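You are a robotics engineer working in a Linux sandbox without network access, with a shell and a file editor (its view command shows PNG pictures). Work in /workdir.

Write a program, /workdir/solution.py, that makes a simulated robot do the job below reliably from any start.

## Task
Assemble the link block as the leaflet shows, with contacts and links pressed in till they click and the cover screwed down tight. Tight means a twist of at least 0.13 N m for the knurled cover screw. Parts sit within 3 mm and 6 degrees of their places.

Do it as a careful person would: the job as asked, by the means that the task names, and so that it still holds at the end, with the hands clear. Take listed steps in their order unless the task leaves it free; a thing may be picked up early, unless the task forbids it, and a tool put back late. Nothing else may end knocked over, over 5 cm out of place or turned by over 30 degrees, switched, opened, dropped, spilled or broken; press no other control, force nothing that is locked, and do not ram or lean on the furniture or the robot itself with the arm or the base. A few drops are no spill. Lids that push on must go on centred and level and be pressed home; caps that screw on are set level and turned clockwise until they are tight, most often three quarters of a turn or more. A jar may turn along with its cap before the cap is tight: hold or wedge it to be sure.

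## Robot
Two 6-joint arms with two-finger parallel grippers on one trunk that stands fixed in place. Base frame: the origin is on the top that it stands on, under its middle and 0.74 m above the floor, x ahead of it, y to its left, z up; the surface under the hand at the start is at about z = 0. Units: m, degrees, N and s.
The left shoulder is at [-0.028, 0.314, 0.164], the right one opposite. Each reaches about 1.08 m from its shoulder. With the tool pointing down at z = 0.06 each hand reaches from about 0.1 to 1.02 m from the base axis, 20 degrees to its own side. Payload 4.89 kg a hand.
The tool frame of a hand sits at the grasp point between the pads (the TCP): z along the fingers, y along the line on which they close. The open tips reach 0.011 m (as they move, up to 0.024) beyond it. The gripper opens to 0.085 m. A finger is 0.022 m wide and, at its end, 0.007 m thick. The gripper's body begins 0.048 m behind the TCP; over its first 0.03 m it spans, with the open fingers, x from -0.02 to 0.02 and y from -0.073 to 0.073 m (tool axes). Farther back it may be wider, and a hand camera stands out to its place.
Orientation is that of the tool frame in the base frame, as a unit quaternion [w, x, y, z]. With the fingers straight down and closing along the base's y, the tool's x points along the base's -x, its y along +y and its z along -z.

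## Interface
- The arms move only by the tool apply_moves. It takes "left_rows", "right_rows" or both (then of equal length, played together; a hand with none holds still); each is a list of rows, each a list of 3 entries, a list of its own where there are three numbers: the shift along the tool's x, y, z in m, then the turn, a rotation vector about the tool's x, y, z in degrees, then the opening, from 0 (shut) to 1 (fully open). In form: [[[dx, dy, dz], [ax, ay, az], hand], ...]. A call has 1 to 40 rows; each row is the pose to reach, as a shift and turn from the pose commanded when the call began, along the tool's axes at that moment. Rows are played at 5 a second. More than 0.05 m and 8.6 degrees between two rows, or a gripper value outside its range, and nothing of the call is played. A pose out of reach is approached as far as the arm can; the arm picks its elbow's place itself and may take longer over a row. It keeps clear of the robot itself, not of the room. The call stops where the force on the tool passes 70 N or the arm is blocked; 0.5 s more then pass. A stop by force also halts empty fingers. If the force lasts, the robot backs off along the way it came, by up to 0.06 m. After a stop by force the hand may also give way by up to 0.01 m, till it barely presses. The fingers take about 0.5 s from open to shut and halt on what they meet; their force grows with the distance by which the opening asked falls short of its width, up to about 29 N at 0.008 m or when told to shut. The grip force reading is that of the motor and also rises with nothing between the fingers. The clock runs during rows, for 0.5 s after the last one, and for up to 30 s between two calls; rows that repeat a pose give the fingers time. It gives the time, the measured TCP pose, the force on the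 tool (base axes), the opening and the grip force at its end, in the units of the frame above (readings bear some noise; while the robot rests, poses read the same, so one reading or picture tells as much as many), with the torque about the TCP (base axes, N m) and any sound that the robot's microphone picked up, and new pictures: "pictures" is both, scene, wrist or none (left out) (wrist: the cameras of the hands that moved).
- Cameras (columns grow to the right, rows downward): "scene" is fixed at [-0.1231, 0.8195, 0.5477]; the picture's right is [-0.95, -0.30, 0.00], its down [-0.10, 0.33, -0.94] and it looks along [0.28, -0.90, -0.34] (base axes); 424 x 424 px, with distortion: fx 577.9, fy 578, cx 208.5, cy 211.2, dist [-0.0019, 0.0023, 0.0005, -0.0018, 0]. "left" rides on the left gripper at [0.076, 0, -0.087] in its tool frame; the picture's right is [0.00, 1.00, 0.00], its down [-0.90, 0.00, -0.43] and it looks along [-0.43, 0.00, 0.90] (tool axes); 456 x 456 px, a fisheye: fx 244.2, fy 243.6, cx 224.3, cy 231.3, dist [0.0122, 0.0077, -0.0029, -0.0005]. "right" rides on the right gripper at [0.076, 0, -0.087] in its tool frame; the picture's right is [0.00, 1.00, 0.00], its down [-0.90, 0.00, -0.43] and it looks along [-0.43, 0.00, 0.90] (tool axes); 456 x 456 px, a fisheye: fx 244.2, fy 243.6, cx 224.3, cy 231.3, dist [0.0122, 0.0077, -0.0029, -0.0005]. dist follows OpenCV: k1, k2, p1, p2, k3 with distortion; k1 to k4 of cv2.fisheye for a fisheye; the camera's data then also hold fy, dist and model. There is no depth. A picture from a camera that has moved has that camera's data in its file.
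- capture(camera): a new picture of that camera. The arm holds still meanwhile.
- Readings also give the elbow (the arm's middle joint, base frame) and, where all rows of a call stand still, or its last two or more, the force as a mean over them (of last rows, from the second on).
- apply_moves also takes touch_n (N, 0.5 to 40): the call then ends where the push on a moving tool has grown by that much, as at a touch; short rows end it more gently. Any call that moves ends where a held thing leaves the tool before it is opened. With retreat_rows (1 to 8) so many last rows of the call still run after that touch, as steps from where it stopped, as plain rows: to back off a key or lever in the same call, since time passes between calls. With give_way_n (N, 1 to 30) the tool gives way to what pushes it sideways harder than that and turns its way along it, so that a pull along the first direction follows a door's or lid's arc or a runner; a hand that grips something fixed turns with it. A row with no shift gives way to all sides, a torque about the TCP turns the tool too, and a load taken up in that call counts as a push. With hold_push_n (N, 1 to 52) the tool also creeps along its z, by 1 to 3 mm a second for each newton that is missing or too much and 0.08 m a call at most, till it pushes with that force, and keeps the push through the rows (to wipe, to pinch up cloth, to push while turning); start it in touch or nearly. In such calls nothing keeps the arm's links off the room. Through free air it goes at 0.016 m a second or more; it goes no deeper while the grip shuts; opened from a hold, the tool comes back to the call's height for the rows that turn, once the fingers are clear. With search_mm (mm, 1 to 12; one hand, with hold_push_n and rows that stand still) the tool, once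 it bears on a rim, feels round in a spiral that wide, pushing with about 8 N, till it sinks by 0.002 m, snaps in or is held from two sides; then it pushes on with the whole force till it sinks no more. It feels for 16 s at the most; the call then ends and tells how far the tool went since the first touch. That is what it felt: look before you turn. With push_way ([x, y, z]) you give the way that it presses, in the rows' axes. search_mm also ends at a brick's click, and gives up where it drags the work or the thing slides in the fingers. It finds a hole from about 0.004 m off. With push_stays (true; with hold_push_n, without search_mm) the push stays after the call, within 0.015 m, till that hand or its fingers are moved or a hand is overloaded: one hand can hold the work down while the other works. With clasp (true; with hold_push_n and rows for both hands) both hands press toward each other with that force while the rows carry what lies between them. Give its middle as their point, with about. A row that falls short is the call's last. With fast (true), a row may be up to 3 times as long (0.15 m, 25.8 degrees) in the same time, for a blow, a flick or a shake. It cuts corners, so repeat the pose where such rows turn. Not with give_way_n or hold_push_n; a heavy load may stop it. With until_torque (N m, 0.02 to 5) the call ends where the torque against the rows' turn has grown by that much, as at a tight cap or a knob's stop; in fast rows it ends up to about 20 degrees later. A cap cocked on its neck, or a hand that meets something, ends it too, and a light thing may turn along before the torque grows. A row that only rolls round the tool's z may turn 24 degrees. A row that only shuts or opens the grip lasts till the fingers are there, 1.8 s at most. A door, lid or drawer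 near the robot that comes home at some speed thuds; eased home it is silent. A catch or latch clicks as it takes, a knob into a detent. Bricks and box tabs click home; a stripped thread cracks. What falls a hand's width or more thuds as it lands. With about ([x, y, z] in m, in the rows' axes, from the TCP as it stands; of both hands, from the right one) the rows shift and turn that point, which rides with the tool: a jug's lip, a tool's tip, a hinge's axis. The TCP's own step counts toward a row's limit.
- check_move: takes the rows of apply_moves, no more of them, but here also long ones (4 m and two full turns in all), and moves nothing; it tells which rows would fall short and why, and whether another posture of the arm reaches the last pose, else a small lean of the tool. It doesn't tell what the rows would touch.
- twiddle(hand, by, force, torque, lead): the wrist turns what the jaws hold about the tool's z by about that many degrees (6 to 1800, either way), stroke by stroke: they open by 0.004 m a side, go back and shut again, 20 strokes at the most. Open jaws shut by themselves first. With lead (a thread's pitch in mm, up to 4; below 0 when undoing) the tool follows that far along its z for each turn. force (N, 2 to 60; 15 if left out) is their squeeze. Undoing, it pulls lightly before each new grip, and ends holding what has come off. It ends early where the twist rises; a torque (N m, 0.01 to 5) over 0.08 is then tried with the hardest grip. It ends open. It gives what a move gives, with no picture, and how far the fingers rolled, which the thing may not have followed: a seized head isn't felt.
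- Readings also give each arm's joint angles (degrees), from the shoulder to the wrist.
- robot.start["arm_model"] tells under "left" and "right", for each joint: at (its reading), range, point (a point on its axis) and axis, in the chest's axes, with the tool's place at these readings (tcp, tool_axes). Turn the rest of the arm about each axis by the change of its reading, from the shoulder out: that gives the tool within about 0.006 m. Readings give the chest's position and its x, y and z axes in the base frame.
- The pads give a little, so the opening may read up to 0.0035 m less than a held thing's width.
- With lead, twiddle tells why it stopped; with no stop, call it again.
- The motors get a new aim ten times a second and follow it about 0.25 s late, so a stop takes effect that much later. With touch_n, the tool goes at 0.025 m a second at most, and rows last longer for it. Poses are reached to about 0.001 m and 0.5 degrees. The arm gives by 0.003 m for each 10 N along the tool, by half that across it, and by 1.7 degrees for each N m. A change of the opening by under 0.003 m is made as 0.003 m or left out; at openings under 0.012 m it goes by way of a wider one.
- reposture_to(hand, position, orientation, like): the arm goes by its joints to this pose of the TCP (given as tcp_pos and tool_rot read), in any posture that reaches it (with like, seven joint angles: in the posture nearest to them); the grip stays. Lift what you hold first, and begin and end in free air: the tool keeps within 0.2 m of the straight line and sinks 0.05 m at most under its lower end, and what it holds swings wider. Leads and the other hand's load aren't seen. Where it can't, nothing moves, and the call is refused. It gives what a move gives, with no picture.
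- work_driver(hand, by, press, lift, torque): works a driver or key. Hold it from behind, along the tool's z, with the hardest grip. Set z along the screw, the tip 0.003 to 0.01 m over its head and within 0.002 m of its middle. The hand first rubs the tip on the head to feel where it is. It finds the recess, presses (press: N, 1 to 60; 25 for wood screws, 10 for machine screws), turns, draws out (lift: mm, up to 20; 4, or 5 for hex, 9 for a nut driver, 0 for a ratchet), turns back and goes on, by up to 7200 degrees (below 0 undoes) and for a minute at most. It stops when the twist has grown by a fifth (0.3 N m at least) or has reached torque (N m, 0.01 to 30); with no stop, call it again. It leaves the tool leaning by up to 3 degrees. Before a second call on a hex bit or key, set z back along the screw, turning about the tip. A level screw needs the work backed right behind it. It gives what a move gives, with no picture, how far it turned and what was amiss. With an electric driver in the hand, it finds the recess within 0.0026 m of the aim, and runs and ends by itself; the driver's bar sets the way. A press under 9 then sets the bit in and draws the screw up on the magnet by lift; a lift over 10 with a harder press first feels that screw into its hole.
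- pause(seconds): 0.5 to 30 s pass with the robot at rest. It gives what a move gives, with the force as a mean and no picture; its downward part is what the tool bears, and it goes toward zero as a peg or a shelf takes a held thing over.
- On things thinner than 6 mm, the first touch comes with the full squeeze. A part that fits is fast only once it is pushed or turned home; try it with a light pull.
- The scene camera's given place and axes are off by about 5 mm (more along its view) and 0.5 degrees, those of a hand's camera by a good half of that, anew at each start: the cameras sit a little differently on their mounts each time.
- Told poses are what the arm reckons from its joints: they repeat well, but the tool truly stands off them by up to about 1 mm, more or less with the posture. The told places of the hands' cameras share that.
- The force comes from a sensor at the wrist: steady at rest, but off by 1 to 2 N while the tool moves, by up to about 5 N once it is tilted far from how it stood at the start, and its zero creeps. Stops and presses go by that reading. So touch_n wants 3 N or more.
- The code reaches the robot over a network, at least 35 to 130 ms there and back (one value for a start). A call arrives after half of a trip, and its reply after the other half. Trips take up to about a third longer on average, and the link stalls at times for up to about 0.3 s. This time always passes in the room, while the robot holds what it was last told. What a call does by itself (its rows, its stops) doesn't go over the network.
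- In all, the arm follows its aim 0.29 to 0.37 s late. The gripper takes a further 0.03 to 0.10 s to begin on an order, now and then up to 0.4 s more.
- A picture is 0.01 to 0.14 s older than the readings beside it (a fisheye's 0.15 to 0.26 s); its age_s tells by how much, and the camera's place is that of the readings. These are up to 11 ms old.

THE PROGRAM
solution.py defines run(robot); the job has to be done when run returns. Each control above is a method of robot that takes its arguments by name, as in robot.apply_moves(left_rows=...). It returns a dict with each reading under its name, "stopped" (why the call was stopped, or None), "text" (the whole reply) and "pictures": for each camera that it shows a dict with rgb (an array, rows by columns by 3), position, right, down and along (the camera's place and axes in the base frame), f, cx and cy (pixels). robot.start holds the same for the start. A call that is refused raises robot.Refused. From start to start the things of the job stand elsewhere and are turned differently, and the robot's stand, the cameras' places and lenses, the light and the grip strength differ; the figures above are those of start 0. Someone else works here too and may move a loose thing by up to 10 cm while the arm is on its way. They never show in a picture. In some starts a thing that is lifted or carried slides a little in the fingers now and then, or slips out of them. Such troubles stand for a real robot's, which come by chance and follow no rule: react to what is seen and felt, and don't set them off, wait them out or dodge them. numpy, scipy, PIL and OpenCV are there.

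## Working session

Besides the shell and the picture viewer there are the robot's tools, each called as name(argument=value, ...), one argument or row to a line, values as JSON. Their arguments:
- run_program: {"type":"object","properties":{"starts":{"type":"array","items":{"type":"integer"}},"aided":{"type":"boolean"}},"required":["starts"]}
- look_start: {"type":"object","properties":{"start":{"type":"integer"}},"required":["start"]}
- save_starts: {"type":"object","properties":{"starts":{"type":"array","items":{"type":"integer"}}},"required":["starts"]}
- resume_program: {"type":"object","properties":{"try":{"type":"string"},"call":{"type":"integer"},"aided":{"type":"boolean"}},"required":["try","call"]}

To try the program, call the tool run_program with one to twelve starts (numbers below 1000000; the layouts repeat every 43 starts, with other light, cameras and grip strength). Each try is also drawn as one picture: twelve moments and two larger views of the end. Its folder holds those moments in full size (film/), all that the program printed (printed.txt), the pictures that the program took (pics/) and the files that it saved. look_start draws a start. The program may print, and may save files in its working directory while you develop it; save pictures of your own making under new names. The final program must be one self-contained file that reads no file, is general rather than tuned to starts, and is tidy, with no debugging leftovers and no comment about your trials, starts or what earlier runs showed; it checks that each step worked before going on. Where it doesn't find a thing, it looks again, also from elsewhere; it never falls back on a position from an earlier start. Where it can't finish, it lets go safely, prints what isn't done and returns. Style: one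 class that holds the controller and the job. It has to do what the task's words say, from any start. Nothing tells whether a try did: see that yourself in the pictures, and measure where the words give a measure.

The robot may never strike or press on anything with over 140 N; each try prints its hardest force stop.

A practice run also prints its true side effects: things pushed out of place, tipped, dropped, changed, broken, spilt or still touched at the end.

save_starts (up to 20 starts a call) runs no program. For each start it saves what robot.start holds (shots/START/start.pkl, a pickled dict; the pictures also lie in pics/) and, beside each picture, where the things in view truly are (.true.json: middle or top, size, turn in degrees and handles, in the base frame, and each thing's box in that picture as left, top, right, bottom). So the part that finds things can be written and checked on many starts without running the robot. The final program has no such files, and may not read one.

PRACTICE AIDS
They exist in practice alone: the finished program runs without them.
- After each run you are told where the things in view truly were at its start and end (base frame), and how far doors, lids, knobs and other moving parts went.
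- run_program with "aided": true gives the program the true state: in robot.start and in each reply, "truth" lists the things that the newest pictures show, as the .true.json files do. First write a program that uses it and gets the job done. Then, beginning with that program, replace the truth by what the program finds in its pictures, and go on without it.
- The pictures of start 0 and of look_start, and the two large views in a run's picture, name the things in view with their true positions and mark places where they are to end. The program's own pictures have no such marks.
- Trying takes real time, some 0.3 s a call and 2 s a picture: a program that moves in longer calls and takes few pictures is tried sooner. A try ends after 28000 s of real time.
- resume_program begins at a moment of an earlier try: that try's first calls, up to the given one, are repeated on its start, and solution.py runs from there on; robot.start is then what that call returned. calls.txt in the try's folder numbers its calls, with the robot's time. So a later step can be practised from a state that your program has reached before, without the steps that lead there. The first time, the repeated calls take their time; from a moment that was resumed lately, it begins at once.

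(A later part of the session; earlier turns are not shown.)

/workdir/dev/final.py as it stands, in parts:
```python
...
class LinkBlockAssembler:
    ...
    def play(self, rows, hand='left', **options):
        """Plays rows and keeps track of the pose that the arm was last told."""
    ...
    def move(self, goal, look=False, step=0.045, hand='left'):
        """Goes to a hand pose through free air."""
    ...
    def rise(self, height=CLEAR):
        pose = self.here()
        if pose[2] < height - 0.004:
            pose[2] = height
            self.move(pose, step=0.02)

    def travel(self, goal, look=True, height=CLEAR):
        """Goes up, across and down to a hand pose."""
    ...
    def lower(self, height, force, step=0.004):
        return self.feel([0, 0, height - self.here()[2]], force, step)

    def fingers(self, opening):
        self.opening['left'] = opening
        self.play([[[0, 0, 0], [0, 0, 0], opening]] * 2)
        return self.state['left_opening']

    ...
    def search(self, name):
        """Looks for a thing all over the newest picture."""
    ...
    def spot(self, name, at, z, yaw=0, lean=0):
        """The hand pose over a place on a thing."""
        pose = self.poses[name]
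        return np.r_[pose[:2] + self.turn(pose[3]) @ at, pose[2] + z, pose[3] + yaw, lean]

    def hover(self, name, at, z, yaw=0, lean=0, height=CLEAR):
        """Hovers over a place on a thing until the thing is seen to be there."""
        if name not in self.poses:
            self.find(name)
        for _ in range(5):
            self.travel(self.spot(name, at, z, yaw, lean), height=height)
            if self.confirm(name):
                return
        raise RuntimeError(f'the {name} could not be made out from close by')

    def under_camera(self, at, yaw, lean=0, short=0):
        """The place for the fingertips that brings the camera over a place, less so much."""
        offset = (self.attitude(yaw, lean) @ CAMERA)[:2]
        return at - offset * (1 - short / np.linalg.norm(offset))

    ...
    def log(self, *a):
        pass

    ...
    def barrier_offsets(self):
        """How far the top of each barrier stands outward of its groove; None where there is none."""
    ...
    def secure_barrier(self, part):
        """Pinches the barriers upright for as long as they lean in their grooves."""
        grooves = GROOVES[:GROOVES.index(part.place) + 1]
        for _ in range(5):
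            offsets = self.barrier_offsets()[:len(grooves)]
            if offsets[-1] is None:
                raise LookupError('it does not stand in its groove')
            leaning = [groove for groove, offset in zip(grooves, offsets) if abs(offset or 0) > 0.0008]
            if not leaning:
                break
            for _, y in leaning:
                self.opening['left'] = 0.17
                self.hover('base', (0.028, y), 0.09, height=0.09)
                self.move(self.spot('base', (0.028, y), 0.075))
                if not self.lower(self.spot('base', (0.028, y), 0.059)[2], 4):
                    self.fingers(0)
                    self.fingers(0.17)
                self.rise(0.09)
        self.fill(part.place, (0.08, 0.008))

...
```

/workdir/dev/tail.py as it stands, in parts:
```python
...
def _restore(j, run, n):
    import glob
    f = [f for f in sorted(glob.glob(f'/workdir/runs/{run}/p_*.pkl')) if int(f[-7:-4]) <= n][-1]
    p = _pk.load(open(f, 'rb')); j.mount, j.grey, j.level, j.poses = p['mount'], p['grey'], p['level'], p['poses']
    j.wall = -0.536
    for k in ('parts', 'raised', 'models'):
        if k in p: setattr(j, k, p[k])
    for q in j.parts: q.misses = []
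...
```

```bash
cd /workdir && cat > dev/barr3.py <<'EOF'
import sys,glob,re,numpy as np
for pat in sys.argv[1:]:
 for d in sorted(glob.glob('/workdir/runs/'+pat)):
    L=open(d+'/log.txt').read().split('\n'); prev=None; pin=[]; 
    for i,l in enumerate(L):
        if '>> barriers' in l:
            cur=[None if x.strip()=='None' else round(float(re.sub(r'np.float64|[()]','',x))*1e3,1) for x in re.search(r'\[(.*)\]',l)[1].split(',')]
            if pin: print(d.split('/')[-1],prev,'->',cur,pin)
            prev=cur; pin=[]
        m=re.search(r'fingers<secure_barrier.*F \[(.*)\] o (\S+) (\S+)',l)
        if m and float(m[2])<0.006:
            f0=re.search(r'F \[(.*?)\]',L[i-1])
            pin.append((np.round(np.array(m[1].split(),float)-np.array(f0[1].split(),float),1).tolist(),m[2]))
EOF
python3 dev/barr3.py '03*' '04*'; cat dev/entry_r.py; ls dev
```

```text
031_start15 [2.3, None] -> [0.5, None] [([0.2, -0.7, 0.1], '0.0027')]
031_start15 [0.3, 3.5] -> [0.1, -0.3] [([-0.5, -0.2, 0.6], '0.0027')]
031_start17 [-1.3, 2.1] -> [-1.1, -2.9] [([0.3, 0.3, 0.2], '0.0029')]
031_start17 [-1.1, -2.9] -> [-1.1, 0.3] [([-0.1, 0.0, 1.1], '0.0029')]
031_start18 [-3.1, None] -> [-1.7, None] [([0.0, 0.2, 0.2], '0.0028')]
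031_start18 [-2.3, 0.1] -> [-2.1, -0.3] [([0.2, 0.2, 0.1], '0.0028')]
031_start18 [-2.1, -0.3] -> [-0.1, -0.3] [([0.1, 0.2, -0.1], '0.0028')]
034_start24 [-1.9, None] -> [0.3, None] [([-0.1, 0.8, 0.4], '0.0031')]
034_start24 [0.3, -1.9] -> [0.1, 2.3] [([0.4, 1.2, -0.2], '0.0031')]
034_start24 [0.1, 2.3] -> [0.3, 2.3] [([-0.3, 0.5, 2.6], '0.0029')]
034_start24 [0.3, 2.3] -> [0.5, -0.1] [([-0.2, 1.3, 0.5], '0.0031')]
034_start25 [-2.9, None] -> [0.1, None] [([0.2, 0.1, 0.0], '0.0029')]
034_start26 [-3.5, None] -> [-3.3, None] [([0.0, -1.2, -0.1], '0.0027')]
034_start26 [-3.3, None] -> [-3.3, None] [([0.7, -0.5, 0.6], '0.0027')]
034_start26 [-3.3, None] -> [0.5, None] [([0.4, -0.2, 0.1], '0.0027')]
039_start28 [0.3, 4.1] -> [0.3, -0.1] [([0.0, -0.7, 0.6], '0.0032')]
039_start29 [-0.5, 3.9] -> [-0.3, 0.1] [([-0.1, -0.6, 0.4], '0.0028')]
039_start30 [0.3, 3.1] -> [0.5, 0.1] [([0.2, 0.2, 0.2], '0.003')]
039_start32 [0.1, 2.7] -> [0.1, -0.1] [([-0.2, -0.6, 0.5], '0.003')]
041_start37 [0.5, 2.5] -> [0.3, -0.1] [([-0.3, 0.0, -0.2], '0.0026')]
041_start39 [4.1, None] -> [0.1, None] [([0.3, 0.4, 0.2], '0.0027')]
041_start39 [0.3, 3.5] -> [0.3, 3.1] [([-0.2, 0.4, 0.3], '0.0027')]
041_start39 [0.3, 3.1] -> [-0.1, 1.7] [([0.7, 0.8, 0.6], '0.0033')]
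041_start39 [-0.1, 1.7] -> [0.3, 1.7] [([0.8, 0.6, 1.2], '0.0033')]
041_start39 [0.3, 1.7] -> [0.1, -0.7] [([0.0, 0.9, 0.5], '0.0033')]
041_start47 [1.7, None] -> [-1.5, None] [([0.1, -0.2, 0.0], '0.0029')]
041_start47 [-1.5, None] -> [-2.1, None] [([0.0, -0.3, 0.7], '0.0029')]
041_start47 [-2.1, None] -> [-0.1, None] [([-0.1, -0.1, 0.4], '0.0029')]
041_start48 [-3.3, None] -> [-0.1, None] [([-0.2, -0.3, 0.5], '0.0029')]
041_start48 [0.1, -2.1] -> [0.3, -0.3] [([-0.1, 0.4, 0.2], '0.0029')]
042_start49 [-2.3, None] -> [0.1, None] [([0.0, -0.5, 1.2], '0.0032')]
042_start49 [0.1, 1.5] -> [-0.1, -1.7] [([0.0, -2.6, 0.0], '0.0032')]
042_start49 [-0.1, -1.7] -> [-0.1, -1.5] [([0.5, -1.2, 0.5], '0.0032')]
042_start49 [-0.1, -1.5] -> [-0.1, 3.7] [([0.2, 0.0, 0.3], '0.0029')]
042_start49 [-0.1, 3.7] -> [-0.1, 3.1] [([0.0, -1.1, 1.1], '0.0032')]
042_start51 [0.1, 3.1] -> [-0.3, -1.3] [([0.2, -1.2, -0.1], '0.0033')]
042_start51 [-0.3, -1.3] -> [0.3, -0.3] [([0.2, -0.2, 0.4], '0.0033')]
042_start53 [-2.5, None] -> [0.1, None] [([0.0, 0.2, 0.1], '0.0027')]
042_start53 [0.1, -2.3] -> [0.3, 1.7] [([-0.2, 0.3, 0.2], '0.0032')]
042_start53 [0.3, 1.7] -> [0.7, -0.1] [([0.6, 0.5, 1.3], '0.0032')]
042_start54 [-1.1, None] -> [0.1, None] [([0.3, 0.2, 0.4], '0.0028')]
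042_start54 [0.5, 2.5] -> [0.5, -0.3] [([0.3, -0.1, 0.5], '0.0032')]
042_start56 [3.5, None] -> [3.5, None] [([0.6, 0.6, 0.1], '0.0032')]
042_start56 [3.5, None] -> [-1.5, None] [([0.8, 1.7, 0.9], '0.0032')]
042_start56 [-1.5, None] -> [-0.3, None] [([0.4, 0.8, 0.5], '0.0032')]
042_start57 [2.3, None] -> [-2.7, None] [([0.2, 0.6, 1.0], '0.0032')]
042_start57 [-2.7, None] -> [0.1, None] [([0.3, -0.3, 0.6], '0.0029')]
042_start59 [-3.5, None] -> [0.5, None] [([-0.2, 0.6, 0.1], '0.0032')]
042_start59 [0.5, -3.9] -> [0.3, -0.1] [([-0.1, 0.0, 0.3], '0.0028')]
def DEV_ENTRY(j):
    import re
    def at(run, n): return float([l for l in open(f'/workdir/runs/{run}/calls.txt') if l.startswith(f'{n} ')][0].split()[1])
    RUN, N, NFIT, SLOTS = min(CASES, key=lambda c: abs(at(c[0], c[1]) - j.state['time_s']))
    _restore(j, RUN, N)
    if NFIT is not None:
        for p in j.parts[:NFIT]: p.fitted = True
        if NFIT >= 11: j.raised['cover'] = COVER_RISE
    if SLOTS:
        for p, k in zip(j.parts[6:9], SLOTS): p.slot = LINK_SLOTS[k]
    j.opening['left'] = 0
    print(j.retrieve([p for p in j.parts if not p.fitted][0], True, False))
barr.py
barr2.py
barr3.py
build.py
cal.pkl
entry1.py
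entry2.py
entry3.py
entry_drop.py
entry_r.py
entry_t.py
final.py
final_v1.py
final_v2.py
final_v3a.py
held.py
lib.py
rec.py
sum.py
t1.py
t2.py
t3.py
t4.py
t5.py
t6.py
t7.py
t8.py
tail.py
vis.py
```

```bash
cd /workdir && tail -n 60 dev/entry1.py dev/entry2.py dev/entry3.py dev/entry_t.py | cut -c1-200; sed -n 238,246p runs/042_start49/calls.txt | cut -c1-150
```

```text
==> dev/entry1.py <==
def DEV_ENTRY(j):
    h = j.here(); print(h)
    g = h.copy(); g[2] = 0.024; g[0] -= 0.004
    up = h.copy(); up[2] = 0.125
    far = np.array([0.39, -0.2055, 0.08, -96, 0])
    for name, ps in (('g', [g]), ('g up', [g, up]), ('up g', [up, g]), ('up g up', [up, g, up]), ('far up g', [far, up, g]), ('far up g up', [far, up, g, up])):
        start, path = h, []
        for p in ps:
            path += j.line(start, p, 0.1, 45); start = path[-1]
        r = j.robot.check_move(left_rows=j.rows(path, 0.45))
        print(name, len(path), r['text'][:230].replace('\n', ' '))

==> dev/entry2.py <==
def DEV_ENTRY(j):
    out = []
    for yaw, o in ((-17, 0.0), (-107, 0.25), (-107, 1.0)):
        j.opening['left'] = o
        j.move((0.1, 0.3, 0.33, yaw, 0)); j.play([[[0, 0, 0], [0, 0, 0], o]] * 3, pictures='both'); out.append((j.state['pictures'], j.tool()))
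    _pk.dump(out, open('hand.pkl', 'wb'))
    j.opening['left'] = 0.3; j.move((0.38, 0.06, 0.25, 0, 0))
    for place in ((0.3, -0.27, 0.38), (0.3, -0.2, 0.64), (0.13, -0.07, 0.62)):
        j.move((*place, 0, 0), hand='right')
    j.move((0.3, -0.2, 0.2, -90, 0))
    for name, pts in (('tray', [(0.17, -0.04, 0.025), (0.37, -0.04, 0.025)]), ('link', [(0.22, -0.47, 0.03), (0.175, -0.517, 0.01), (0.4, -0.48, 0.03)])):
        for p in pts:
            print(p)
            for lean in (-52, -25, 0, 25, 42):
                print(f'{lean:4d}', ''.join('#' if j.reaches(np.r_[p[:2], 0.125, yaw, lean], np.r_[p, yaw, lean]) else '.' for yaw in range(-210, 121, 30)))

==> dev/entry3.py <==
def DEV_ENTRY(j):
    rng = np.random.default_rng(int(j.robot.start['left_tcp_pos'][0] * 1e5))
    j.move((0.38, 0.06, 0.25, 0, 0))
    for place in ((0.3, -0.27, 0.38), (0.3, -0.2, 0.64), (0.13, -0.07, 0.62)):
        j.move((*place, 0, 0), hand='right')
    j.calibrate(); j.find('cover'); j.find('contact tray'); j.find('link tray'); j.slide_tray()
    cases = []
    def truth(name): return [t for t in j.state['truth'] if name in t['name'] and t['centre'][1] < 0.1 and 'base' not in t['name']]
    def drop(name, key):
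        before = [np.array(t['centre']) for t in (j.travel(j.here() * [1, 1, 0, 1, 1] + [0, 0, 0.125, 0, 0]) or truth(name))]
        h = j.here(); others = [b for b in before if np.linalg.norm(b - h[:3]) > 0.03]
        j.move(h + [*rng.normal(0, 0.003, 2), rng.uniform(-0.05, 0), 0, rng.normal(0, 3)])
        try: j.fingers(min(1, j.state['left_opening'] / 0.085 + 0.2))
        except LookupError: pass
        j.opening['left'] = 0; j.rise(); j.travel(OVERVIEWS[0]); n = [j.robot.n]
        T = truth(name)
        if not T: print('lost', name); return
        t = min(T, key=lambda t: np.hypot(*(np.array(t['centre']) - h[:3])[:2]) + any(np.linalg.norm(t['centre'] - o) < 0.004 for o in others))
        c = np.array(t['centre'])
        for off in ((-0.06, 0), (0.06, 0), (0, 0.08), (0.1, 0.1), (0.05, 0.15), (0.12, 0.05)):
            g = np.r_[j.under_camera(c[:2] + off, -90, 10), 0.105, -90, 10]; g[0] = min(g[0], 0.42); g[1] = max(g[1], -0.46)
            if len(n) < 4 and j.reaches(g + [0, 0, 0.03, 0, 0], g): j.travel(g, height=0.105); n.append(j.robot.n)
        cases.append(dict(name=name, key=key, truth=t, pics=n, at=h, poses=dict(j.poses))); _pk.dump(cases, open('cases.pkl', 'wb'))
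        j.log('CASE', name, str(t), n); print(name[:4], t['centre'][2], t['tilt'], end='; ')
    def pick(tray, at, z, yaw, lean, o, w):
        j.opening['left'] = o; j.hover(tray, at, 0.07, yaw, lean)
        try: return j.take(j.spot(tray, at, z, yaw, lean), o, w)
        except LookupError: return True
    for k in (0, 2, 4):
        j.hover('contact tray', CONTACT_HOLES[k], 0.07, -90); c = j.spot('contact tray', CONTACT_HOLES[k], 0.024)
        t = min(truth('fork'), key=lambda t: np.linalg.norm(t['centre'] - c[:3]))
        if pick('contact tray', CONTACT_HOLES[k], 0.03, t['yaw'] - c[3], 0, 0.3, 0.013): drop('fork', k)
    for k in (0, 1):
        if pick('link tray', SCREW_HOLES[k], 0.0215, -90, j.lean_for(SCREW_HOLES[k], 0.0215, -90, (20, 28)), 0.42, 0.02): drop('screw', k)
    for k in (0, 2):
        if pick('link tray', LINK_SLOTS[k], 0.025, -90, j.lean_for(LINK_SLOTS[k], 0.029, -90, (20, 28)), 0.42, 0.024): drop('blade', k)
    for k in (0,):
        if pick('link tray', BARRIER_SLOTS[k], 0.024, -90, 10, 1, 0.076): drop('barrier', k)
    if pick('cover', (0, 0), 0.029, 0, 0, 0.4, 0.018): drop('clear cover', 0)

==> dev/entry_t.py <==
def DEV_ENTRY(j):
    _restore(j, '039_start28', 300)
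    j.opening['left'] = 0.36
    def show(tag):
        j.fingers(0.36); z = j.here()[2]; j.rise(0.11)
        print(tag, [(t['name'][:6], t['yaw'], t['centre']) for t in _truth(j, 'screw') if t['centre'][2] > 0.05] , [t['yaw'] for t in _truth(j, 'base')])
        j.lower(z, 6)
    show('start')
    for q in (0.10, 0.13, 0.15, 0.17, 0.2, 0.24, 0.3):
        j.note(j.robot.twiddle(hand='left', by=90, force=15, lead=1.0, torque=q)); j.aim['left'] = j.tool()
        print(q, [l for l in j.state['text'].split('\n') if l.startswith(('fingers', 'stopped', 'heard', 'strokes'))])
        show(q)
238 449.1 s apply_moves
239 450.6 s apply_moves
240 453.1 s apply_moves
241 454.5 s apply_moves
242 456.0 s apply_moves
243 457.8 s apply_moves
244 461.5 s apply_moves
245 462.7 s apply_moves
246 464.6 s apply_moves
```

```bash
cd /workdir && cat > dev/entry_b.py <<'EOF'
def DEV_ENTRY(j):
    _restore(j, '042_start49', 243)
    rng = np.random.default_rng(1)
    res = {}
    def tilt(y):
        c = j.spot('base', (0, y), 0.046)[:3]
        T = [t for t in j.state['truth'] if 'barrier' in t['name']]
        return min(T, key=lambda t: np.linalg.norm(t['centre'] - c))['tilt']
    def down(y, dy=0, z=0.059):
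        j.opening['left'] = 0.17
        j.move(j.spot('base', (0.028, y), 0.09)); j.move(j.spot('base', (0.028, y + dy), 0.075))
        j.lower(j.spot('base', (0.028, y), z)[2], 4)
    def still(n=3): j.play([[[0, 0, 0], [0, 0, 0], j.opening['left']]] * n); return np.array(j.state['left_force'])
    def look():
        j.rise(0.09); j.play([[[0, 0, 0], [0, 0, 0], j.opening['left']]], pictures='wrist')
    j.opening['left'] = 0.17
    j.hover('base', j.under_camera((0, 0), -90), 0.09, -90, height=0.09)
    for k in range(66):
        y = (0.02, -0.02)[k % 2]; v = 'ABC'[k // 2 % 3]
        down(y, rng.choice([-1, 1]) * 0.003, 0.062); j.fingers(0); j.fingers(0.17); look(); before = tilt(y)
        dy = rng.normal(0, 0.0004)
        down(y, dy)
        f0 = still(); j.fingers(0); f1 = still() - f0; f2 = f1
        if v == 'A':
            j.fingers(0.17)
        elif v == 'B':
            for _ in range(3):
                if np.abs(f2).max() < 0.6: break
                shift = j.aim['left'][1].T @ np.clip(f2 * 0.0003, -0.0006, 0.0006)
                j.play([[shift.tolist(), [0, 0, 0], 0]] * 4); f2 = np.array(j.state['left_force']) - f0
            j.fingers(0.17)
        else:
            j.play([[[0, 0, -0.001], [0, 0, 0], 0]] * 3); f2 = np.array(j.state['left_force']) - f0
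            j.fingers(0.17)
        look(); after = tilt(y)
        res.setdefault(v, []).append((before, after))
        j.log('TRIAL', v, y, before, after, dy * 1e3, f1, f2)
    for v in res: print(v, ' '.join(f'{a}>{b}' for a, b in res[v]))
EOF
cat dev/final.py dev/tail.py dev/entry_b.py > solution.py
```

```text
(no output)
```

resume_program(
  try="042_start49",
  call=243,
  aided=true,
)

```text
start 49: the program ran to its end; ended at 1910 s after 1121 calls; force stops 0; side effects: none; picture: runs/043_start49/film.png
truly, at the start (base frame, m): blue contact base middle [0.366, -0.248, 0.036], turned -90.0 degrees; white phase barrier middle [0.312, -0.379, 0.027], turned -90.0 degrees; white phase barrier middle [0.312, -0.421, 0.027], turned -90.0 degrees; amber clear cover middle [0.215, -0.222, 0.032], turned -90.0 degrees; heavy fork contact middle [0.183, 0.001, 0.024], turned -52.0 degrees; heavy fork contact middle [0.185, -0.065, 0.024], turned -110.0 degrees; heavy fork contact middle [0.243, 0.002, 0.024], turned -79.0 degrees; heavy fork contact middle [0.245, -0.064, 0.024], turned -61.0 degrees; heavy fork contact middle [0.303, 0.003, 0.024], turned -67.0 degrees; heavy fork contact middle [0.305, -0.063, 0.024], turned -47.0 degrees; red blade link middle [0.21, -0.425, 0.023], turned -90.0 degrees; yellow blade link middle [0.21, -0.471, 0.023], turned -90.0 degrees; blue blade link middle [0.21, -0.379, 0.023], turned -90.0 degrees; knurled cover screw middle [0.286, -0.469, 0.018], turned 40.0 degrees; knurled cover screw middle [0.34, -0.469, 0.018], turned 61.0 degrees; link block leaflet middle [0.532, -0.238, 0.133], turned -90.0 degrees
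truly, at the end (base frame, m): blue contact base middle [0.367, -0.248, 0.036], turned -90.0 degrees; white phase barrier middle [0.367, -0.228, 0.046], turned -90.0 degrees; white phase barrier middle [0.367, -0.268, 0.046], turned -90.0 degrees; amber clear cover middle [0.215, -0.222, 0.032], turned -90.0 degrees; heavy fork contact middle [0.345, -0.288, 0.031], turned -90.0 degrees; heavy fork contact middle [0.389, -0.288, 0.031], turned -90.0 degrees; heavy fork contact middle [0.345, -0.248, 0.031], turned -90.0 degrees; heavy fork contact middle [0.389, -0.248, 0.031], turned -89.0 degrees; heavy fork contact middle [0.345, -0.208, 0.031], turned -90.0 degrees; heavy fork contact middle [0.388, -0.208, 0.031], turned -90.0 degrees; red blade link middle [0.367, -0.208, 0.05], turned -90.0 degrees; yellow blade link middle [0.367, -0.248, 0.05], turned -90.0 degrees; blue blade link middle [0.367, -0.288, 0.05], turned -90.0 degrees; knurled cover screw middle [0.298, -0.468, 0.018], turned 39.0 degrees; knurled cover screw middle [0.352, -0.469, 0.018], turned 60.0 degrees; link block leaflet middle [0.532, -0.238, 0.133], turned -90.0 degrees
A 3>0 6>0 0>0 6>5 6>0 6>0 6>0 6>5 6>0 6>6 6>0 6>6 2>0 2>0 3>3 6>0 6>2 6>0 6>6 6>0 6>0 3>2
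B 6>0 6>0 6>0 5>6 6>0 6>2 6>6 3>0 4>0 6>0 6>0 6>0 6>0 6>6 6>0 5>0 2>0 6>0 3>0 3>0 6>0 2>0
C 2>2 6>1 6>1 3>0 6>1 6>1 2>3 6>0 5>3 3>0 6>2 3>0 6>0 3>0 6>2 3>1 3>0 6>1 3>0 6>0 6>1 6>0
```

```bash
cd /workdir && grep TRIAL runs/043_start49/log.txt | sort -k3,3 -s | cut -c1-150
```

```text
   >> TRIAL A 0.02 3. 0. 0.3286 [ 0.4 -1.1  0.4] [ 0.4 -1.1  0.4]
   >> TRIAL A -0.02 6. 0. 0.1322 [-0.2 -1.1 -0.2] [-0.2 -1.1 -0.2]
   >> TRIAL A 0.02 0. 0. 0.0114 [ 0.  -0.5 -0.1] [ 0.  -0.5 -0.1]
   >> TRIAL A -0.02 6. 5. 0.2187 [ 0.1 -1.2  0. ] [ 0.1 -1.2  0. ]
   >> TRIAL A 0.02 6. 0. -0.1029 [ 0.4 -0.5  0.2] [ 0.4 -0.5  0.2]
   >> TRIAL A -0.02 6. 0. 0.0033 [ 0.  -1.5  0.1] [ 0.  -1.5  0.1]
   >> TRIAL A 0.02 6. 0. 0.0855 [-0.2 -0.8  0.1] [-0.2 -0.8  0.1]
   >> TRIAL A -0.02 6. 5. 0.0869 [-0.1 -1.5 -0.1] [-0.1 -1.5 -0.1]
   >> TRIAL A 0.02 6. 0. -0.6592 [-0.2 -0.2  0. ] [-0.2 -0.2  0. ]
   >> TRIAL A -0.02 6. 6. 0.067 [-0.3 -0.6  0. ] [-0.3 -0.6  0. ]
   >> TRIAL A 0.02 6. 0. 0.0142 [-0.2 -1.9  0.4] [-0.2 -1.9  0.4]
   >> TRIAL A -0.02 6. 6. -0.2025 [ 0.  -0.9  0.2] [ 0.  -0.9  0.2]
   >> TRIAL A 0.02 2. 0. -0.4287 [0.4 0.1 0.6] [0.4 0.1 0.6]
   >> TRIAL A -0.02 2. 0. 0.3658 [ 0.1 -1.  -0.1] [ 0.1 -1.  -0.1]
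   >> TRIAL A 0.02 3. 3. 0.0798 [-0.1 -1.1  0.2] [-0.1 -1.1  0.2]
   >> TRIAL A -0.02 6. 0. -0.1867 [ 0.  -0.3 -0.1] [ 0.  -0.3 -0.1]
   >> TRIAL A 0.02 6. 2. 0.3009 [ 0.1 -1.4  0.1] [ 0.1 -1.4  0.1]
   >> TRIAL A -0.02 6. 0. 0.1014 [-0.7 -0.6  0.5] [-0.7 -0.6  0.5]
   >> TRIAL A 0.02 6. 6. -0.6523 [-0.1 -0.5  0. ] [-0.1 -0.5  0. ]
   >> TRIAL A -0.02 6. 0. -0.4781 [-0.1 -0.1 -0.2] [-0.1 -0.1 -0.2]
   >> TRIAL A 0.02 6. 0. 0.1026 [ 0.  -1.3  0.1] [ 0.  -1.3  0.1]
   >> TRIAL A -0.02 3. 2. -0.0379 [ 0.2 -1.   0.2] [ 0.2 -1.   0.2]
   >> TRIAL B 0.02 6. 0. 0.3621 [ 0.4 -0.8  0.3] [0.2 0.8 0.2]
   >> TRIAL B -0.02 6. 0. 0.1785 [-0.1 -1.6 -0.1] [-0.3  0.5 -0.3]
   >> TRIAL B 0.02 6. 0. -0.0652 [ 0.2 -1.3 -0.5] [-0.3 -0.7  2.3]
   >> TRIAL B -0.02 5. 6. -0.1928 [ 0.1 -0.3  0.2] [ 0.1 -0.3  0.2]
   >> TRIAL B 0.02 6. 0. 0.5176 [-0.3 -2.2  0.2] [-0.8 -0.2 -0.1]
   >> TRIAL B -0.02 6. 2. 0.4027 [ 0.1 -1.3  0.4] [ 0.2 -0.9  0.2]
   >> TRIAL B 0.02 6. 6. -0.4448 [-0.1 -0.3  0.2] [-0.1 -0.3  0.2]
   >> TRIAL B -0.02 3. 0. -0.151 [-0.2 -0.9 -0.1] [ 0.1 -0.3 -0.2]
   >> TRIAL B 0.02 4. 0. -0.4909 [ 0.  -0.5  0.3] [ 0.  -0.5  0.3]
   >> TRIAL B -0.02 6. 0. -0.2733 [-0.1 -0.4 -0.5] [-0.1 -0.4 -0.5]
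   >> TRIAL B 0.02 6. 0. 0.3565 [ 0.3 -1.2  0.1] [ 0.4 -0.3  0.3]
   >> TRIAL B -0.02 6. 0. 0.1283 [-0.3 -1.   0. ] [-0.5 -0.1 -0.3]
   >> TRIAL B 0.02 6. 0. -0.4995 [-0.2 -0.1 -0.1] [-0.2 -0.1 -0.1]
   >> TRIAL B -0.02 6. 6. -0.1256 [-0.3 -0.8  0.2] [-0.2 -0.9  0.2]
   >> TRIAL B 0.02 6. 0. 0.3038 [-0.1 -1.3  0.4] [0.5 0.2 0.1]
   >> TRIAL B -0.02 5. 0. -0.6595 [ 0.2 -0.6 -0.1] [-0.6 -0.3 -0.4]
   >> TRIAL B 0.02 2. 0. -0.1381 [ 0.2 -0.6 -0.1] [ 0.2 -0.6 -0.1]
   >> TRIAL B -0.02 6. 0. -0.5927 [ 0.2 -0.8 -0.2] [ 0.  -0.3  0.1]
   >> TRIAL B 0.02 3. 0. 0.2719 [ 0.4 -0.8 -0.1] [ 0.3 -0.3  0.1]
   >> TRIAL B -0.02 3. 0. -0.2561 [ 0.  -0.6  0.6] [-0.1 -0.1  0. ]
   >> TRIAL B 0.02 6. 0. 0.4223 [-0.2 -1.2 -0.4] [-0.3 -1.1 -0.2]
   >> TRIAL B -0.02 2. 0. -0.9003 [ 0.  -0.2  0.2] [ 0.  -0.2  0.2]
   >> TRIAL C 0.02 2. 2. 0.2324 [ 0.  -1.8 -0.1] [-1.5 -2.9 -0.4]
   >> TRIAL C -0.02 6. 1. 0.1458 [ 0.3 -1.   0.4] [-0.1 -0.4  0.5]
   >> TRIAL C 0.02 6. 1. 0.0159 [-0.2 -0.8  0.3] [-0.5 -0.2  0. ]
   >> TRIAL C -0.02 3. 0. -0.117 [-0.2 -0.9  0.1] [-0.5 -0.4  0.4]
   >> TRIAL C 0.02 6. 1. -0.7556 [ 0.  -0.1  0. ] [-0.1 -0.6 -0.1]
   >> TRIAL C -0.02 6. 1. -0.0699 [ 0.1 -0.8  0.5] [-0.5 -0.3 -0.1]
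   >> TRIAL C 0.02 2. 3. 0.2587 [-0.3 -1.5 -0.5] [-0.1 -1.7 -0.1]
   >> TRIAL C -0.02 6. 0. 0.2652 [ 0.1 -2.2 -0.2] [-0.1 -1.  -0.1]
   >> TRIAL C 0.02 5. 3. -0.3779 [-0.2 -0.3 -0.2] [ 0.3 -0.3 -0.7]
   >> TRIAL C -0.02 3. 0. -0.0393 [-0.1 -1.6  0. ] [-0.1 -0.6 -0.1]
   >> TRIAL C 0.02 6. 2. 0.2927 [-0.2 -1.2  0.2] [-1.5 -2.3 -0.2]
   >> TRIAL C -0.02 3. 0. -0.2006 [ 0.1 -1.5 -0.1] [ 0.1 -0.9 -0.5]
   >> TRIAL C 0.02 6. 0. 0.1091 [-0.3 -1.1  0.2] [ 0.  -0.4 -0.1]
   >> TRIAL C -0.02 3. 0. -0.3929 [-0.1 -0.6 -0.1] [-0.3 -0.9 -0.5]
   >> TRIAL C 0.02 6. 2. 0.4899 [ 0.2 -1.7  0.6] [-0.2 -0.9  0.5]
   >> TRIAL C -0.02 3. 1. -0.119 [ 0.1 -0.9  0.2] [-0.2 -0.4 -0.2]
   >> TRIAL C 0.02 3. 0. -0.1783 [ 0.4 -1.2  0.5] [ 0.5 -0.6  0.5]
   >> TRIAL C -0.02 6. 1. 0.3101 [-0.4 -1.1  0.2] [-0.6 -0.9  0.3]
   >> TRIAL C 0.02 3. 0. 0.1782 [ 0.  -1.  -0.1] [-0.2 -0.9  0. ]
   >> TRIAL C -0.02 6. 0. 0.1874 [ 0.  -1.1  0.6] [ 0.3 -0.3  0. ]
   >> TRIAL C 0.02 6. 1. 0.0132 [ 0.  -0.5  0.4] [ 0.4 -0.3 -0.1]
   >> TRIAL C -0.02 6. 0. -0.5701 [ 0.2 -0.5 -0.1] [ 0.1 -0.2 -0.2]
```

```bash
cd /workdir && python3 - <<'EOF'
s=open('dev/final.py').read()
a="""        for _ in range(5):
            offsets = self.barrier_offsets()[:len(grooves)]"""
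assert a in s
s=s.replace(a,a.replace('range(5)','range(14)'))
a="""                self.hover('base', (0.028, y), 0.09, height=0.09)
                self.move(self.spot('base', (0.028, y), 0.075))
                if not self.lower("""
assert a in s
s=s.replace(a,"""                self.travel(self.spot('base', (0.028, y), 0.078), look=False, height=0.09)
                if not self.lower(""")
open('dev/final.py','w').write(s)
EOF
cat dev/final.py dev/tail.py > solution.py; python3 -m pyflakes dev/final.py 2>&1 | head
```

```text
python3.13: No module named pyflakes
```

run_program(
  starts=[49,56,39,61,62,63],
  aided=true,
)

```text
start 49: the program ran to its end; ended at 953 s after 348 calls; force stops 0; side effects: none; picture: runs/044_start49/film.png
truly, at the start (base frame, m): blue contact base middle [0.366, -0.248, 0.036], turned -90.0 degrees; white phase barrier middle [0.312, -0.379, 0.027], turned -90.0 degrees; white phase barrier middle [0.312, -0.421, 0.027], turned -90.0 degrees; amber clear cover middle [0.215, -0.222, 0.032], turned -90.0 degrees; heavy fork contact middle [0.183, 0.001, 0.024], turned -52.0 degrees; heavy fork contact middle [0.185, -0.065, 0.024], turned -110.0 degrees; heavy fork contact middle [0.243, 0.002, 0.024], turned -79.0 degrees; heavy fork contact middle [0.245, -0.064, 0.024], turned -61.0 degrees; heavy fork contact middle [0.303, 0.003, 0.024], turned -67.0 degrees; heavy fork contact middle [0.305, -0.063, 0.024], turned -47.0 degrees; red blade link middle [0.21, -0.425, 0.023], turned -90.0 degrees; yellow blade link middle [0.21, -0.471, 0.023], turned -90.0 degrees; blue blade link middle [0.21, -0.379, 0.023], turned -90.0 degrees; knurled cover screw middle [0.286, -0.469, 0.018], turned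 40.0 degrees; knurled cover screw middle [0.34, -0.469, 0.018], turned 61.0 degrees; link block leaflet middle [0.532, -0.238, 0.133], turned -90.0 degrees
truly, at the end (base frame, m): blue contact base middle [0.365, -0.244, 0.036], turned -89.0 degrees; white phase barrier middle [0.365, -0.224, 0.046], turned -89.0 degrees; white phase barrier middle [0.365, -0.264, 0.046], turned -89.0 degrees; amber clear cover middle [0.365, -0.244, 0.079], turned -89.0 degrees; heavy fork contact middle [0.343, -0.284, 0.031], turned -89.0 degrees; heavy fork contact middle [0.343, -0.244, 0.031], turned -89.0 degrees; heavy fork contact middle [0.342, -0.204, 0.031], turned -90.0 degrees; heavy fork contact middle [0.386, -0.203, 0.031], turned -89.0 degrees; red blade link middle [0.364, -0.204, 0.05], turned -89.0 degrees; yellow blade link middle [0.365, -0.244, 0.05], turned -89.0 degrees; blue blade link middle [0.365, -0.284, 0.05], turned -89.0 degrees; knurled cover screw middle [0.364, -0.174, 0.074], turned 21.0 degrees; knurled cover screw middle [0.366, -0.314, 0.074], turned 44.0 degrees; link block leaflet middle [0.532, -0.238, 0.133], turned -90.0 degrees; green kit board middle [0.215, -0.222, 0.011], turned -90.0 degrees; green kit board middle [0.244, -0.03, 0.008], turned -89.0 degrees
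The link block is assembled.

start 56: the program ran to its end; ended at 881 s after 311 calls; force stops 0; side effects: none; picture: runs/044_start56/film.png
truly, at the start (base frame, m): blue contact base middle [0.33, -0.244, 0.036], turned -95.0 degrees; white phase barrier middle [0.387, -0.393, 0.027], turned -98.0 degrees; white phase barrier middle [0.381, -0.435, 0.027], turned -98.0 degrees; amber clear cover middle [0.179, -0.212, 0.032], turned -93.0 degrees; heavy fork contact middle [0.274, -0.006, 0.024], turned -61.0 degrees; heavy fork contact middle [0.264, -0.071, 0.024], turned -120.0 degrees; heavy fork contact middle [0.334, -0.015, 0.024], turned -88.0 degrees; heavy fork contact middle [0.324, -0.08, 0.024], turned -71.0 degrees; heavy fork contact middle [0.393, -0.023, 0.024], turned -77.0 degrees; heavy fork contact middle [0.383, -0.089, 0.024], turned -57.0 degrees; red blade link middle [0.279, -0.425, 0.023], turned -98.0 degrees; yellow blade link middle [0.273, -0.47, 0.023], turned -98.0 degrees; blue blade link middle [0.286, -0.379, 0.023], turned -98.0 degrees; knurled cover screw middle [0.349, -0.479, 0.018], turned 32.0 degrees; knurled cover screw middle [0.402, -0.486, 0.018], turned 53.0 degrees; link block leaflet middle [0.58, -0.228, 0.133], turned -94.0 degrees
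truly, at the end (base frame, m): blue contact base middle [0.327, -0.243, 0.036], turned -96.0 degrees; white phase barrier middle [0.329, -0.223, 0.046], turned -96.0 degrees; white phase barrier middle [0.325, -0.263, 0.046], turned -96.0 degrees; amber clear cover middle [0.327, -0.243, 0.079], turned -96.0 degrees; heavy fork contact middle [0.301, -0.28, 0.031], turned -96.0 degrees; heavy fork contact middle [0.305, -0.241, 0.031], turned -97.0 degrees; heavy fork contact middle [0.31, -0.201, 0.031], turned -96.0 degrees; heavy fork contact middle [0.353, -0.206, 0.031], turned -96.0 degrees; red blade link middle [0.331, -0.203, 0.05], turned -97.0 degrees; yellow blade link middle [0.327, -0.243, 0.05], turned -96.0 degrees; blue blade link middle [0.323, -0.283, 0.05], turned -96.0 degrees; knurled cover screw middle [0.335, -0.173, 0.074], turned 13.0 degrees; knurled cover screw middle [0.319, -0.313, 0.074], turned -23.0 degrees; link block leaflet middle [0.58, -0.228, 0.133], turned -94.0 degrees; green kit board middle [0.329, -0.047, 0.008], turned -98.0 degrees; green kit board middle [0.179, -0.212, 0.011], turned -93.0 degrees
The link block is assembled.

start 39: the program ran to its end; ended at 1263 s after 518 calls; force stops 0; side effects: none; picture: runs/044_start39/film.png
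truly, at the start (base frame, m): blue contact base middle [0.322, -0.229, 0.036], turned -83.0 degrees; white phase barrier middle [0.296, -0.401, 0.027], turned -91.0 degrees; white phase barrier middle [0.295, -0.443, 0.027], turned -91.0 degrees; amber clear cover middle [0.2, -0.218, 0.032], turned -108.0 degrees; heavy fork contact middle [0.206, 0.015, 0.024], turned -49.0 degrees; heavy fork contact middle [0.211, -0.051, 0.024], turned -107.0 degrees; heavy fork contact middle [0.266, 0.019, 0.024], turned -76.0 degrees; heavy fork contact middle [0.271, -0.046, 0.024], turned -58.0 degrees; heavy fork contact middle [0.326, 0.024, 0.024], turned -64.0 degrees; heavy fork contact middle [0.33, -0.042, 0.024], turned -44.0 degrees; red blade link middle [0.193, -0.445, 0.023], turned -91.0 degrees; yellow blade link middle [0.192, -0.491, 0.023], turned -91.0 degrees; blue blade link middle [0.194, -0.399, 0.023], turned -91.0 degrees; knurled cover screw middle [0.268, -0.49, 0.018], turned 39.0 degrees; knurled cover screw middle [0.322, -0.491, 0.018], turned 60.0 degrees; green kit board middle [0.247, -0.446, 0.008], turned -91.0 degrees
truly, at the end (base frame, m): blue contact base middle [0.319, -0.227, 0.036], turned -82.0 degrees; white phase barrier middle [0.316, -0.208, 0.046], turned -82.0 degrees; white phase barrier middle [0.322, -0.247, 0.046], turned -82.0 degrees; amber clear cover middle [0.32, -0.227, 0.079], turned -82.0 degrees; heavy fork contact middle [0.303, -0.27, 0.031], turned -83.0 degrees; heavy fork contact middle [0.297, -0.231, 0.031], turned -83.0 degrees; heavy fork contact middle [0.292, -0.191, 0.031], turned -82.0 degrees; red blade link middle [0.314, -0.188, 0.05], turned -82.0 degrees; yellow blade link middle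 [0.319, -0.227, 0.05], turned -82.0 degrees; blue blade link middle [0.325, -0.267, 0.05], turned -82.0 degrees; knurled cover screw middle [0.309, -0.158, 0.074], turned 33.0 degrees; knurled cover screw middle [0.329, -0.297, 0.074], turned 51.0 degrees; green kit board middle [0.2, -0.218, 0.011], turned -108.0 degrees; link block leaflet middle [0.605, -0.249, 0.133], turned -86.0 degrees; green kit board middle [0.268, -0.014, 0.008], turned -86.0 degrees; green kit board middle [0.276, -0.448, 0.008], turned -92.0 degrees
A link needs another go: it slipped out of the fingers.
The link block is assembled.

start 61: the program ran to its end; ended at 1037 s after 446 calls; force stops 0; side effects: none; picture: runs/044_start61/film.png
truly, at the start (base frame, m): blue contact base middle [0.362, -0.214, 0.036], turned -87.0 degrees; white phase barrier middle [0.346, -0.401, 0.027], turned -87.0 degrees; white phase barrier middle [0.348, -0.443, 0.027], turned -87.0 degrees; amber clear cover middle [0.227, -0.197, 0.032], turned -106.0 degrees; heavy fork contact middle [0.17, 0.017, 0.024], turned -53.0 degrees; heavy fork contact middle [0.17, -0.049, 0.024], turned -111.0 degrees; heavy fork contact middle [0.23, 0.016, 0.024], turned -80.0 degrees; heavy fork contact middle [0.23, -0.05, 0.024], turned -62.0 degrees; heavy fork contact middle [0.29, 0.016, 0.024], turned -68.0 degrees; heavy fork contact middle [0.29, -0.05, 0.024], turned -49.0 degrees; red blade link middle [0.246, -0.452, 0.023], turned -87.0 degrees; yellow blade link middle [0.249, -0.498, 0.023], turned -87.0 degrees; blue blade link middle [0.244, -0.406, 0.023], turned -87.0 degrees; knurled cover screw middle [0.324, -0.492, 0.018], turned 43.0 degrees; knurled cover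 screw middle [0.378, -0.489, 0.018], turned 63.0 degrees; link block leaflet middle [0.579, -0.141, 0.133], turned -90.0 degrees
truly, at the end (base frame, m): blue contact base middle [0.362, -0.215, 0.036], turned -87.0 degrees; white phase barrier middle [0.361, -0.195, 0.046], turned -87.0 degrees; white phase barrier middle [0.363, -0.234, 0.046], turned -87.0 degrees; amber clear cover middle [0.362, -0.215, 0.079], turned -87.0 degrees; heavy fork contact middle [0.342, -0.256, 0.031], turned -87.0 degrees; heavy fork contact middle [0.34, -0.216, 0.031], turned -87.0 degrees; heavy fork contact middle [0.338, -0.176, 0.031], turned -87.0 degrees; red blade link middle [0.36, -0.175, 0.05], turned 93.0 degrees; yellow blade link middle [0.362, -0.215, 0.05], turned -87.0 degrees; blue blade link middle [0.364, -0.254, 0.05], turned -87.0 degrees; knurled cover screw middle [0.358, -0.145, 0.074], turned 35.0 degrees; knurled cover screw middle [0.365, -0.284, 0.074], turned 48.0 degrees; link block leaflet middle [0.579, -0.141, 0.133], turned -90.0 degrees; green kit board middle [0.227, -0.197, 0.011], turned -106.0 degrees; green kit board middle [0.23, -0.017, 0.008], turned -90.0 degrees; green kit board middle [0.3, -0.453, 0.008], turned -87.0 degrees
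A link needs another go: it slipped out of the fingers.
The link block is assembled.

start 62: the program ran to its end; ended at 870 s after 314 calls; force stops 0; side effects: none; picture: runs/044_start62/film.png
truly, at the start (base frame, m): blue contact base middle [0.379, -0.231, 0.036], turned -98.0 degrees; white phase barrier middle [0.356, -0.37, 0.027], turned -82.0 degrees; white phase barrier middle [0.362, -0.412, 0.027], turned -82.0 degrees; amber clear cover middle [0.27, -0.235, 0.032], turned -97.0 degrees; heavy fork contact middle [0.208, 0.006, 0.024], turned -67.0 degrees; heavy fork contact middle [0.192, -0.058, 0.024], turned -125.0 degrees; heavy fork contact middle [0.266, -0.008, 0.024], turned -93.0 degrees; heavy fork contact middle [0.251, -0.072, 0.024], turned -76.0 degrees; heavy fork contact middle [0.325, -0.022, 0.024], turned -82.0 degrees; heavy fork contact middle [0.309, -0.086, 0.024], turned -62.0 degrees; red blade link middle [0.261, -0.43, 0.023], turned -82.0 degrees; yellow blade link middle [0.268, -0.476, 0.023], turned -82.0 degrees; blue blade link middle [0.255, -0.385, 0.023], turned -82.0 degrees; knurled cover screw middle [0.343, -0.463, 0.018], turned 48.0 degrees; knurled cover screw middle [0.396, -0.456, 0.018], turned 69.0 degrees; green kit board middle [0.315, -0.423, 0.008], turned -82.0 degrees
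truly, at the end (base frame, m): blue contact base middle [0.378, -0.227, 0.036], turned -99.0 degrees; white phase barrier middle [0.381, -0.207, 0.046], turned -99.0 degrees; white phase barrier middle [0.375, -0.247, 0.046], turned -99.0 degrees; amber clear cover middle [0.378, -0.227, 0.078], turned -99.0 degrees; heavy fork contact middle [0.35, -0.263, 0.031], turned -100.0 degrees; heavy fork contact middle [0.356, -0.224, 0.031], turned -99.0 degrees; heavy fork contact middle [0.362, -0.184, 0.031], turned -99.0 degrees; red blade link middle [0.384, -0.188, 0.05], turned -99.0 degrees; yellow blade link middle [0.378, -0.227, 0.05], turned -99.0 degrees; blue blade link middle [0.372, -0.267, 0.05], turned -99.0 degrees; knurled cover screw middle [0.389, -0.158, 0.074], turned 12.0 degrees; knurled cover screw middle [0.367, -0.296, 0.074], turned 31.0 degrees; green kit board middle [0.27, -0.235, 0.011], turned -97.0 degrees; link block leaflet middle [0.593, -0.256, 0.133], turned -95.0 degrees; green kit board middle [0.263, -0.04, 0.008], turned -103.0 degrees; green kit board middle [0.319, -0.422, 0.008], turned -82.0 degrees
The link block is assembled.

start 63: the program ran to its end; ended at 911 s after 320 calls; force stops 0; side effects: none; picture: runs/044_start63/film.png
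truly, at the start (base frame, m): blue contact base middle [0.36, -0.237, 0.036], turned -89.0 degrees; white phase barrier middle [0.348, -0.394, 0.027], turned -101.0 degrees; white phase barrier middle [0.34, -0.435, 0.027], turned -101.0 degrees; amber clear cover middle [0.23, -0.217, 0.032], turned -90.0 degrees; heavy fork contact middle [0.24, -0.013, 0.024], turned -56.0 degrees; heavy fork contact middle [0.237, -0.079, 0.024], turned -114.0 degrees; heavy fork contact middle [0.3, -0.016, 0.024], turned -82.0 degrees; heavy fork contact middle [0.297, -0.082, 0.024], turned -65.0 degrees; heavy fork contact middle [0.36, -0.019, 0.024], turned -71.0 degrees; heavy fork contact middle [0.357, -0.085, 0.024], turned -51.0 degrees; red blade link middle [0.239, -0.42, 0.023], turned -101.0 degrees; yellow blade link middle [0.23, -0.465, 0.023], turned -101.0 degrees; blue blade link middle [0.247, -0.374, 0.023], turned -101.0 degrees; knurled cover screw middle [0.305, -0.477, 0.018], turned 29.0 degrees; knurled cover screw middle [0.358, -0.487, 0.018], turned 50.0 degrees; link block leaflet middle [0.552, -0.152, 0.133], turned -91.0 degrees
truly, at the end (base frame, m): blue contact base middle [0.358, -0.237, 0.036], turned -89.0 degrees; white phase barrier middle [0.358, -0.217, 0.046], turned -89.0 degrees; white phase barrier middle [0.359, -0.257, 0.046], turned -89.0 degrees; amber clear cover middle [0.358, -0.237, 0.079], turned -89.0 degrees; heavy fork contact middle [0.337, -0.277, 0.031], turned -89.0 degrees; heavy fork contact middle [0.336, -0.237, 0.031], turned -89.0 degrees; heavy fork contact middle [0.336, -0.197, 0.031], turned -89.0 degrees; heavy fork contact middle [0.38, -0.196, 0.031], turned -89.0 degrees; red blade link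 middle [0.358, -0.197, 0.05], turned -89.0 degrees; yellow blade link middle [0.358, -0.237, 0.05], turned -89.0 degrees; blue blade link middle [0.359, -0.277, 0.05], turned -89.0 degrees; knurled cover screw middle [0.357, -0.167, 0.074], turned -26.0 degrees; knurled cover screw middle [0.359, -0.307, 0.074], turned 19.0 degrees; link block leaflet middle [0.552, -0.152, 0.133], turned -91.0 degrees; green kit board middle [0.23, -0.217, 0.011], turned -90.0 degrees; green kit board middle [0.294, -0.051, 0.008], turned -92.0 degrees
The link block is assembled.
```

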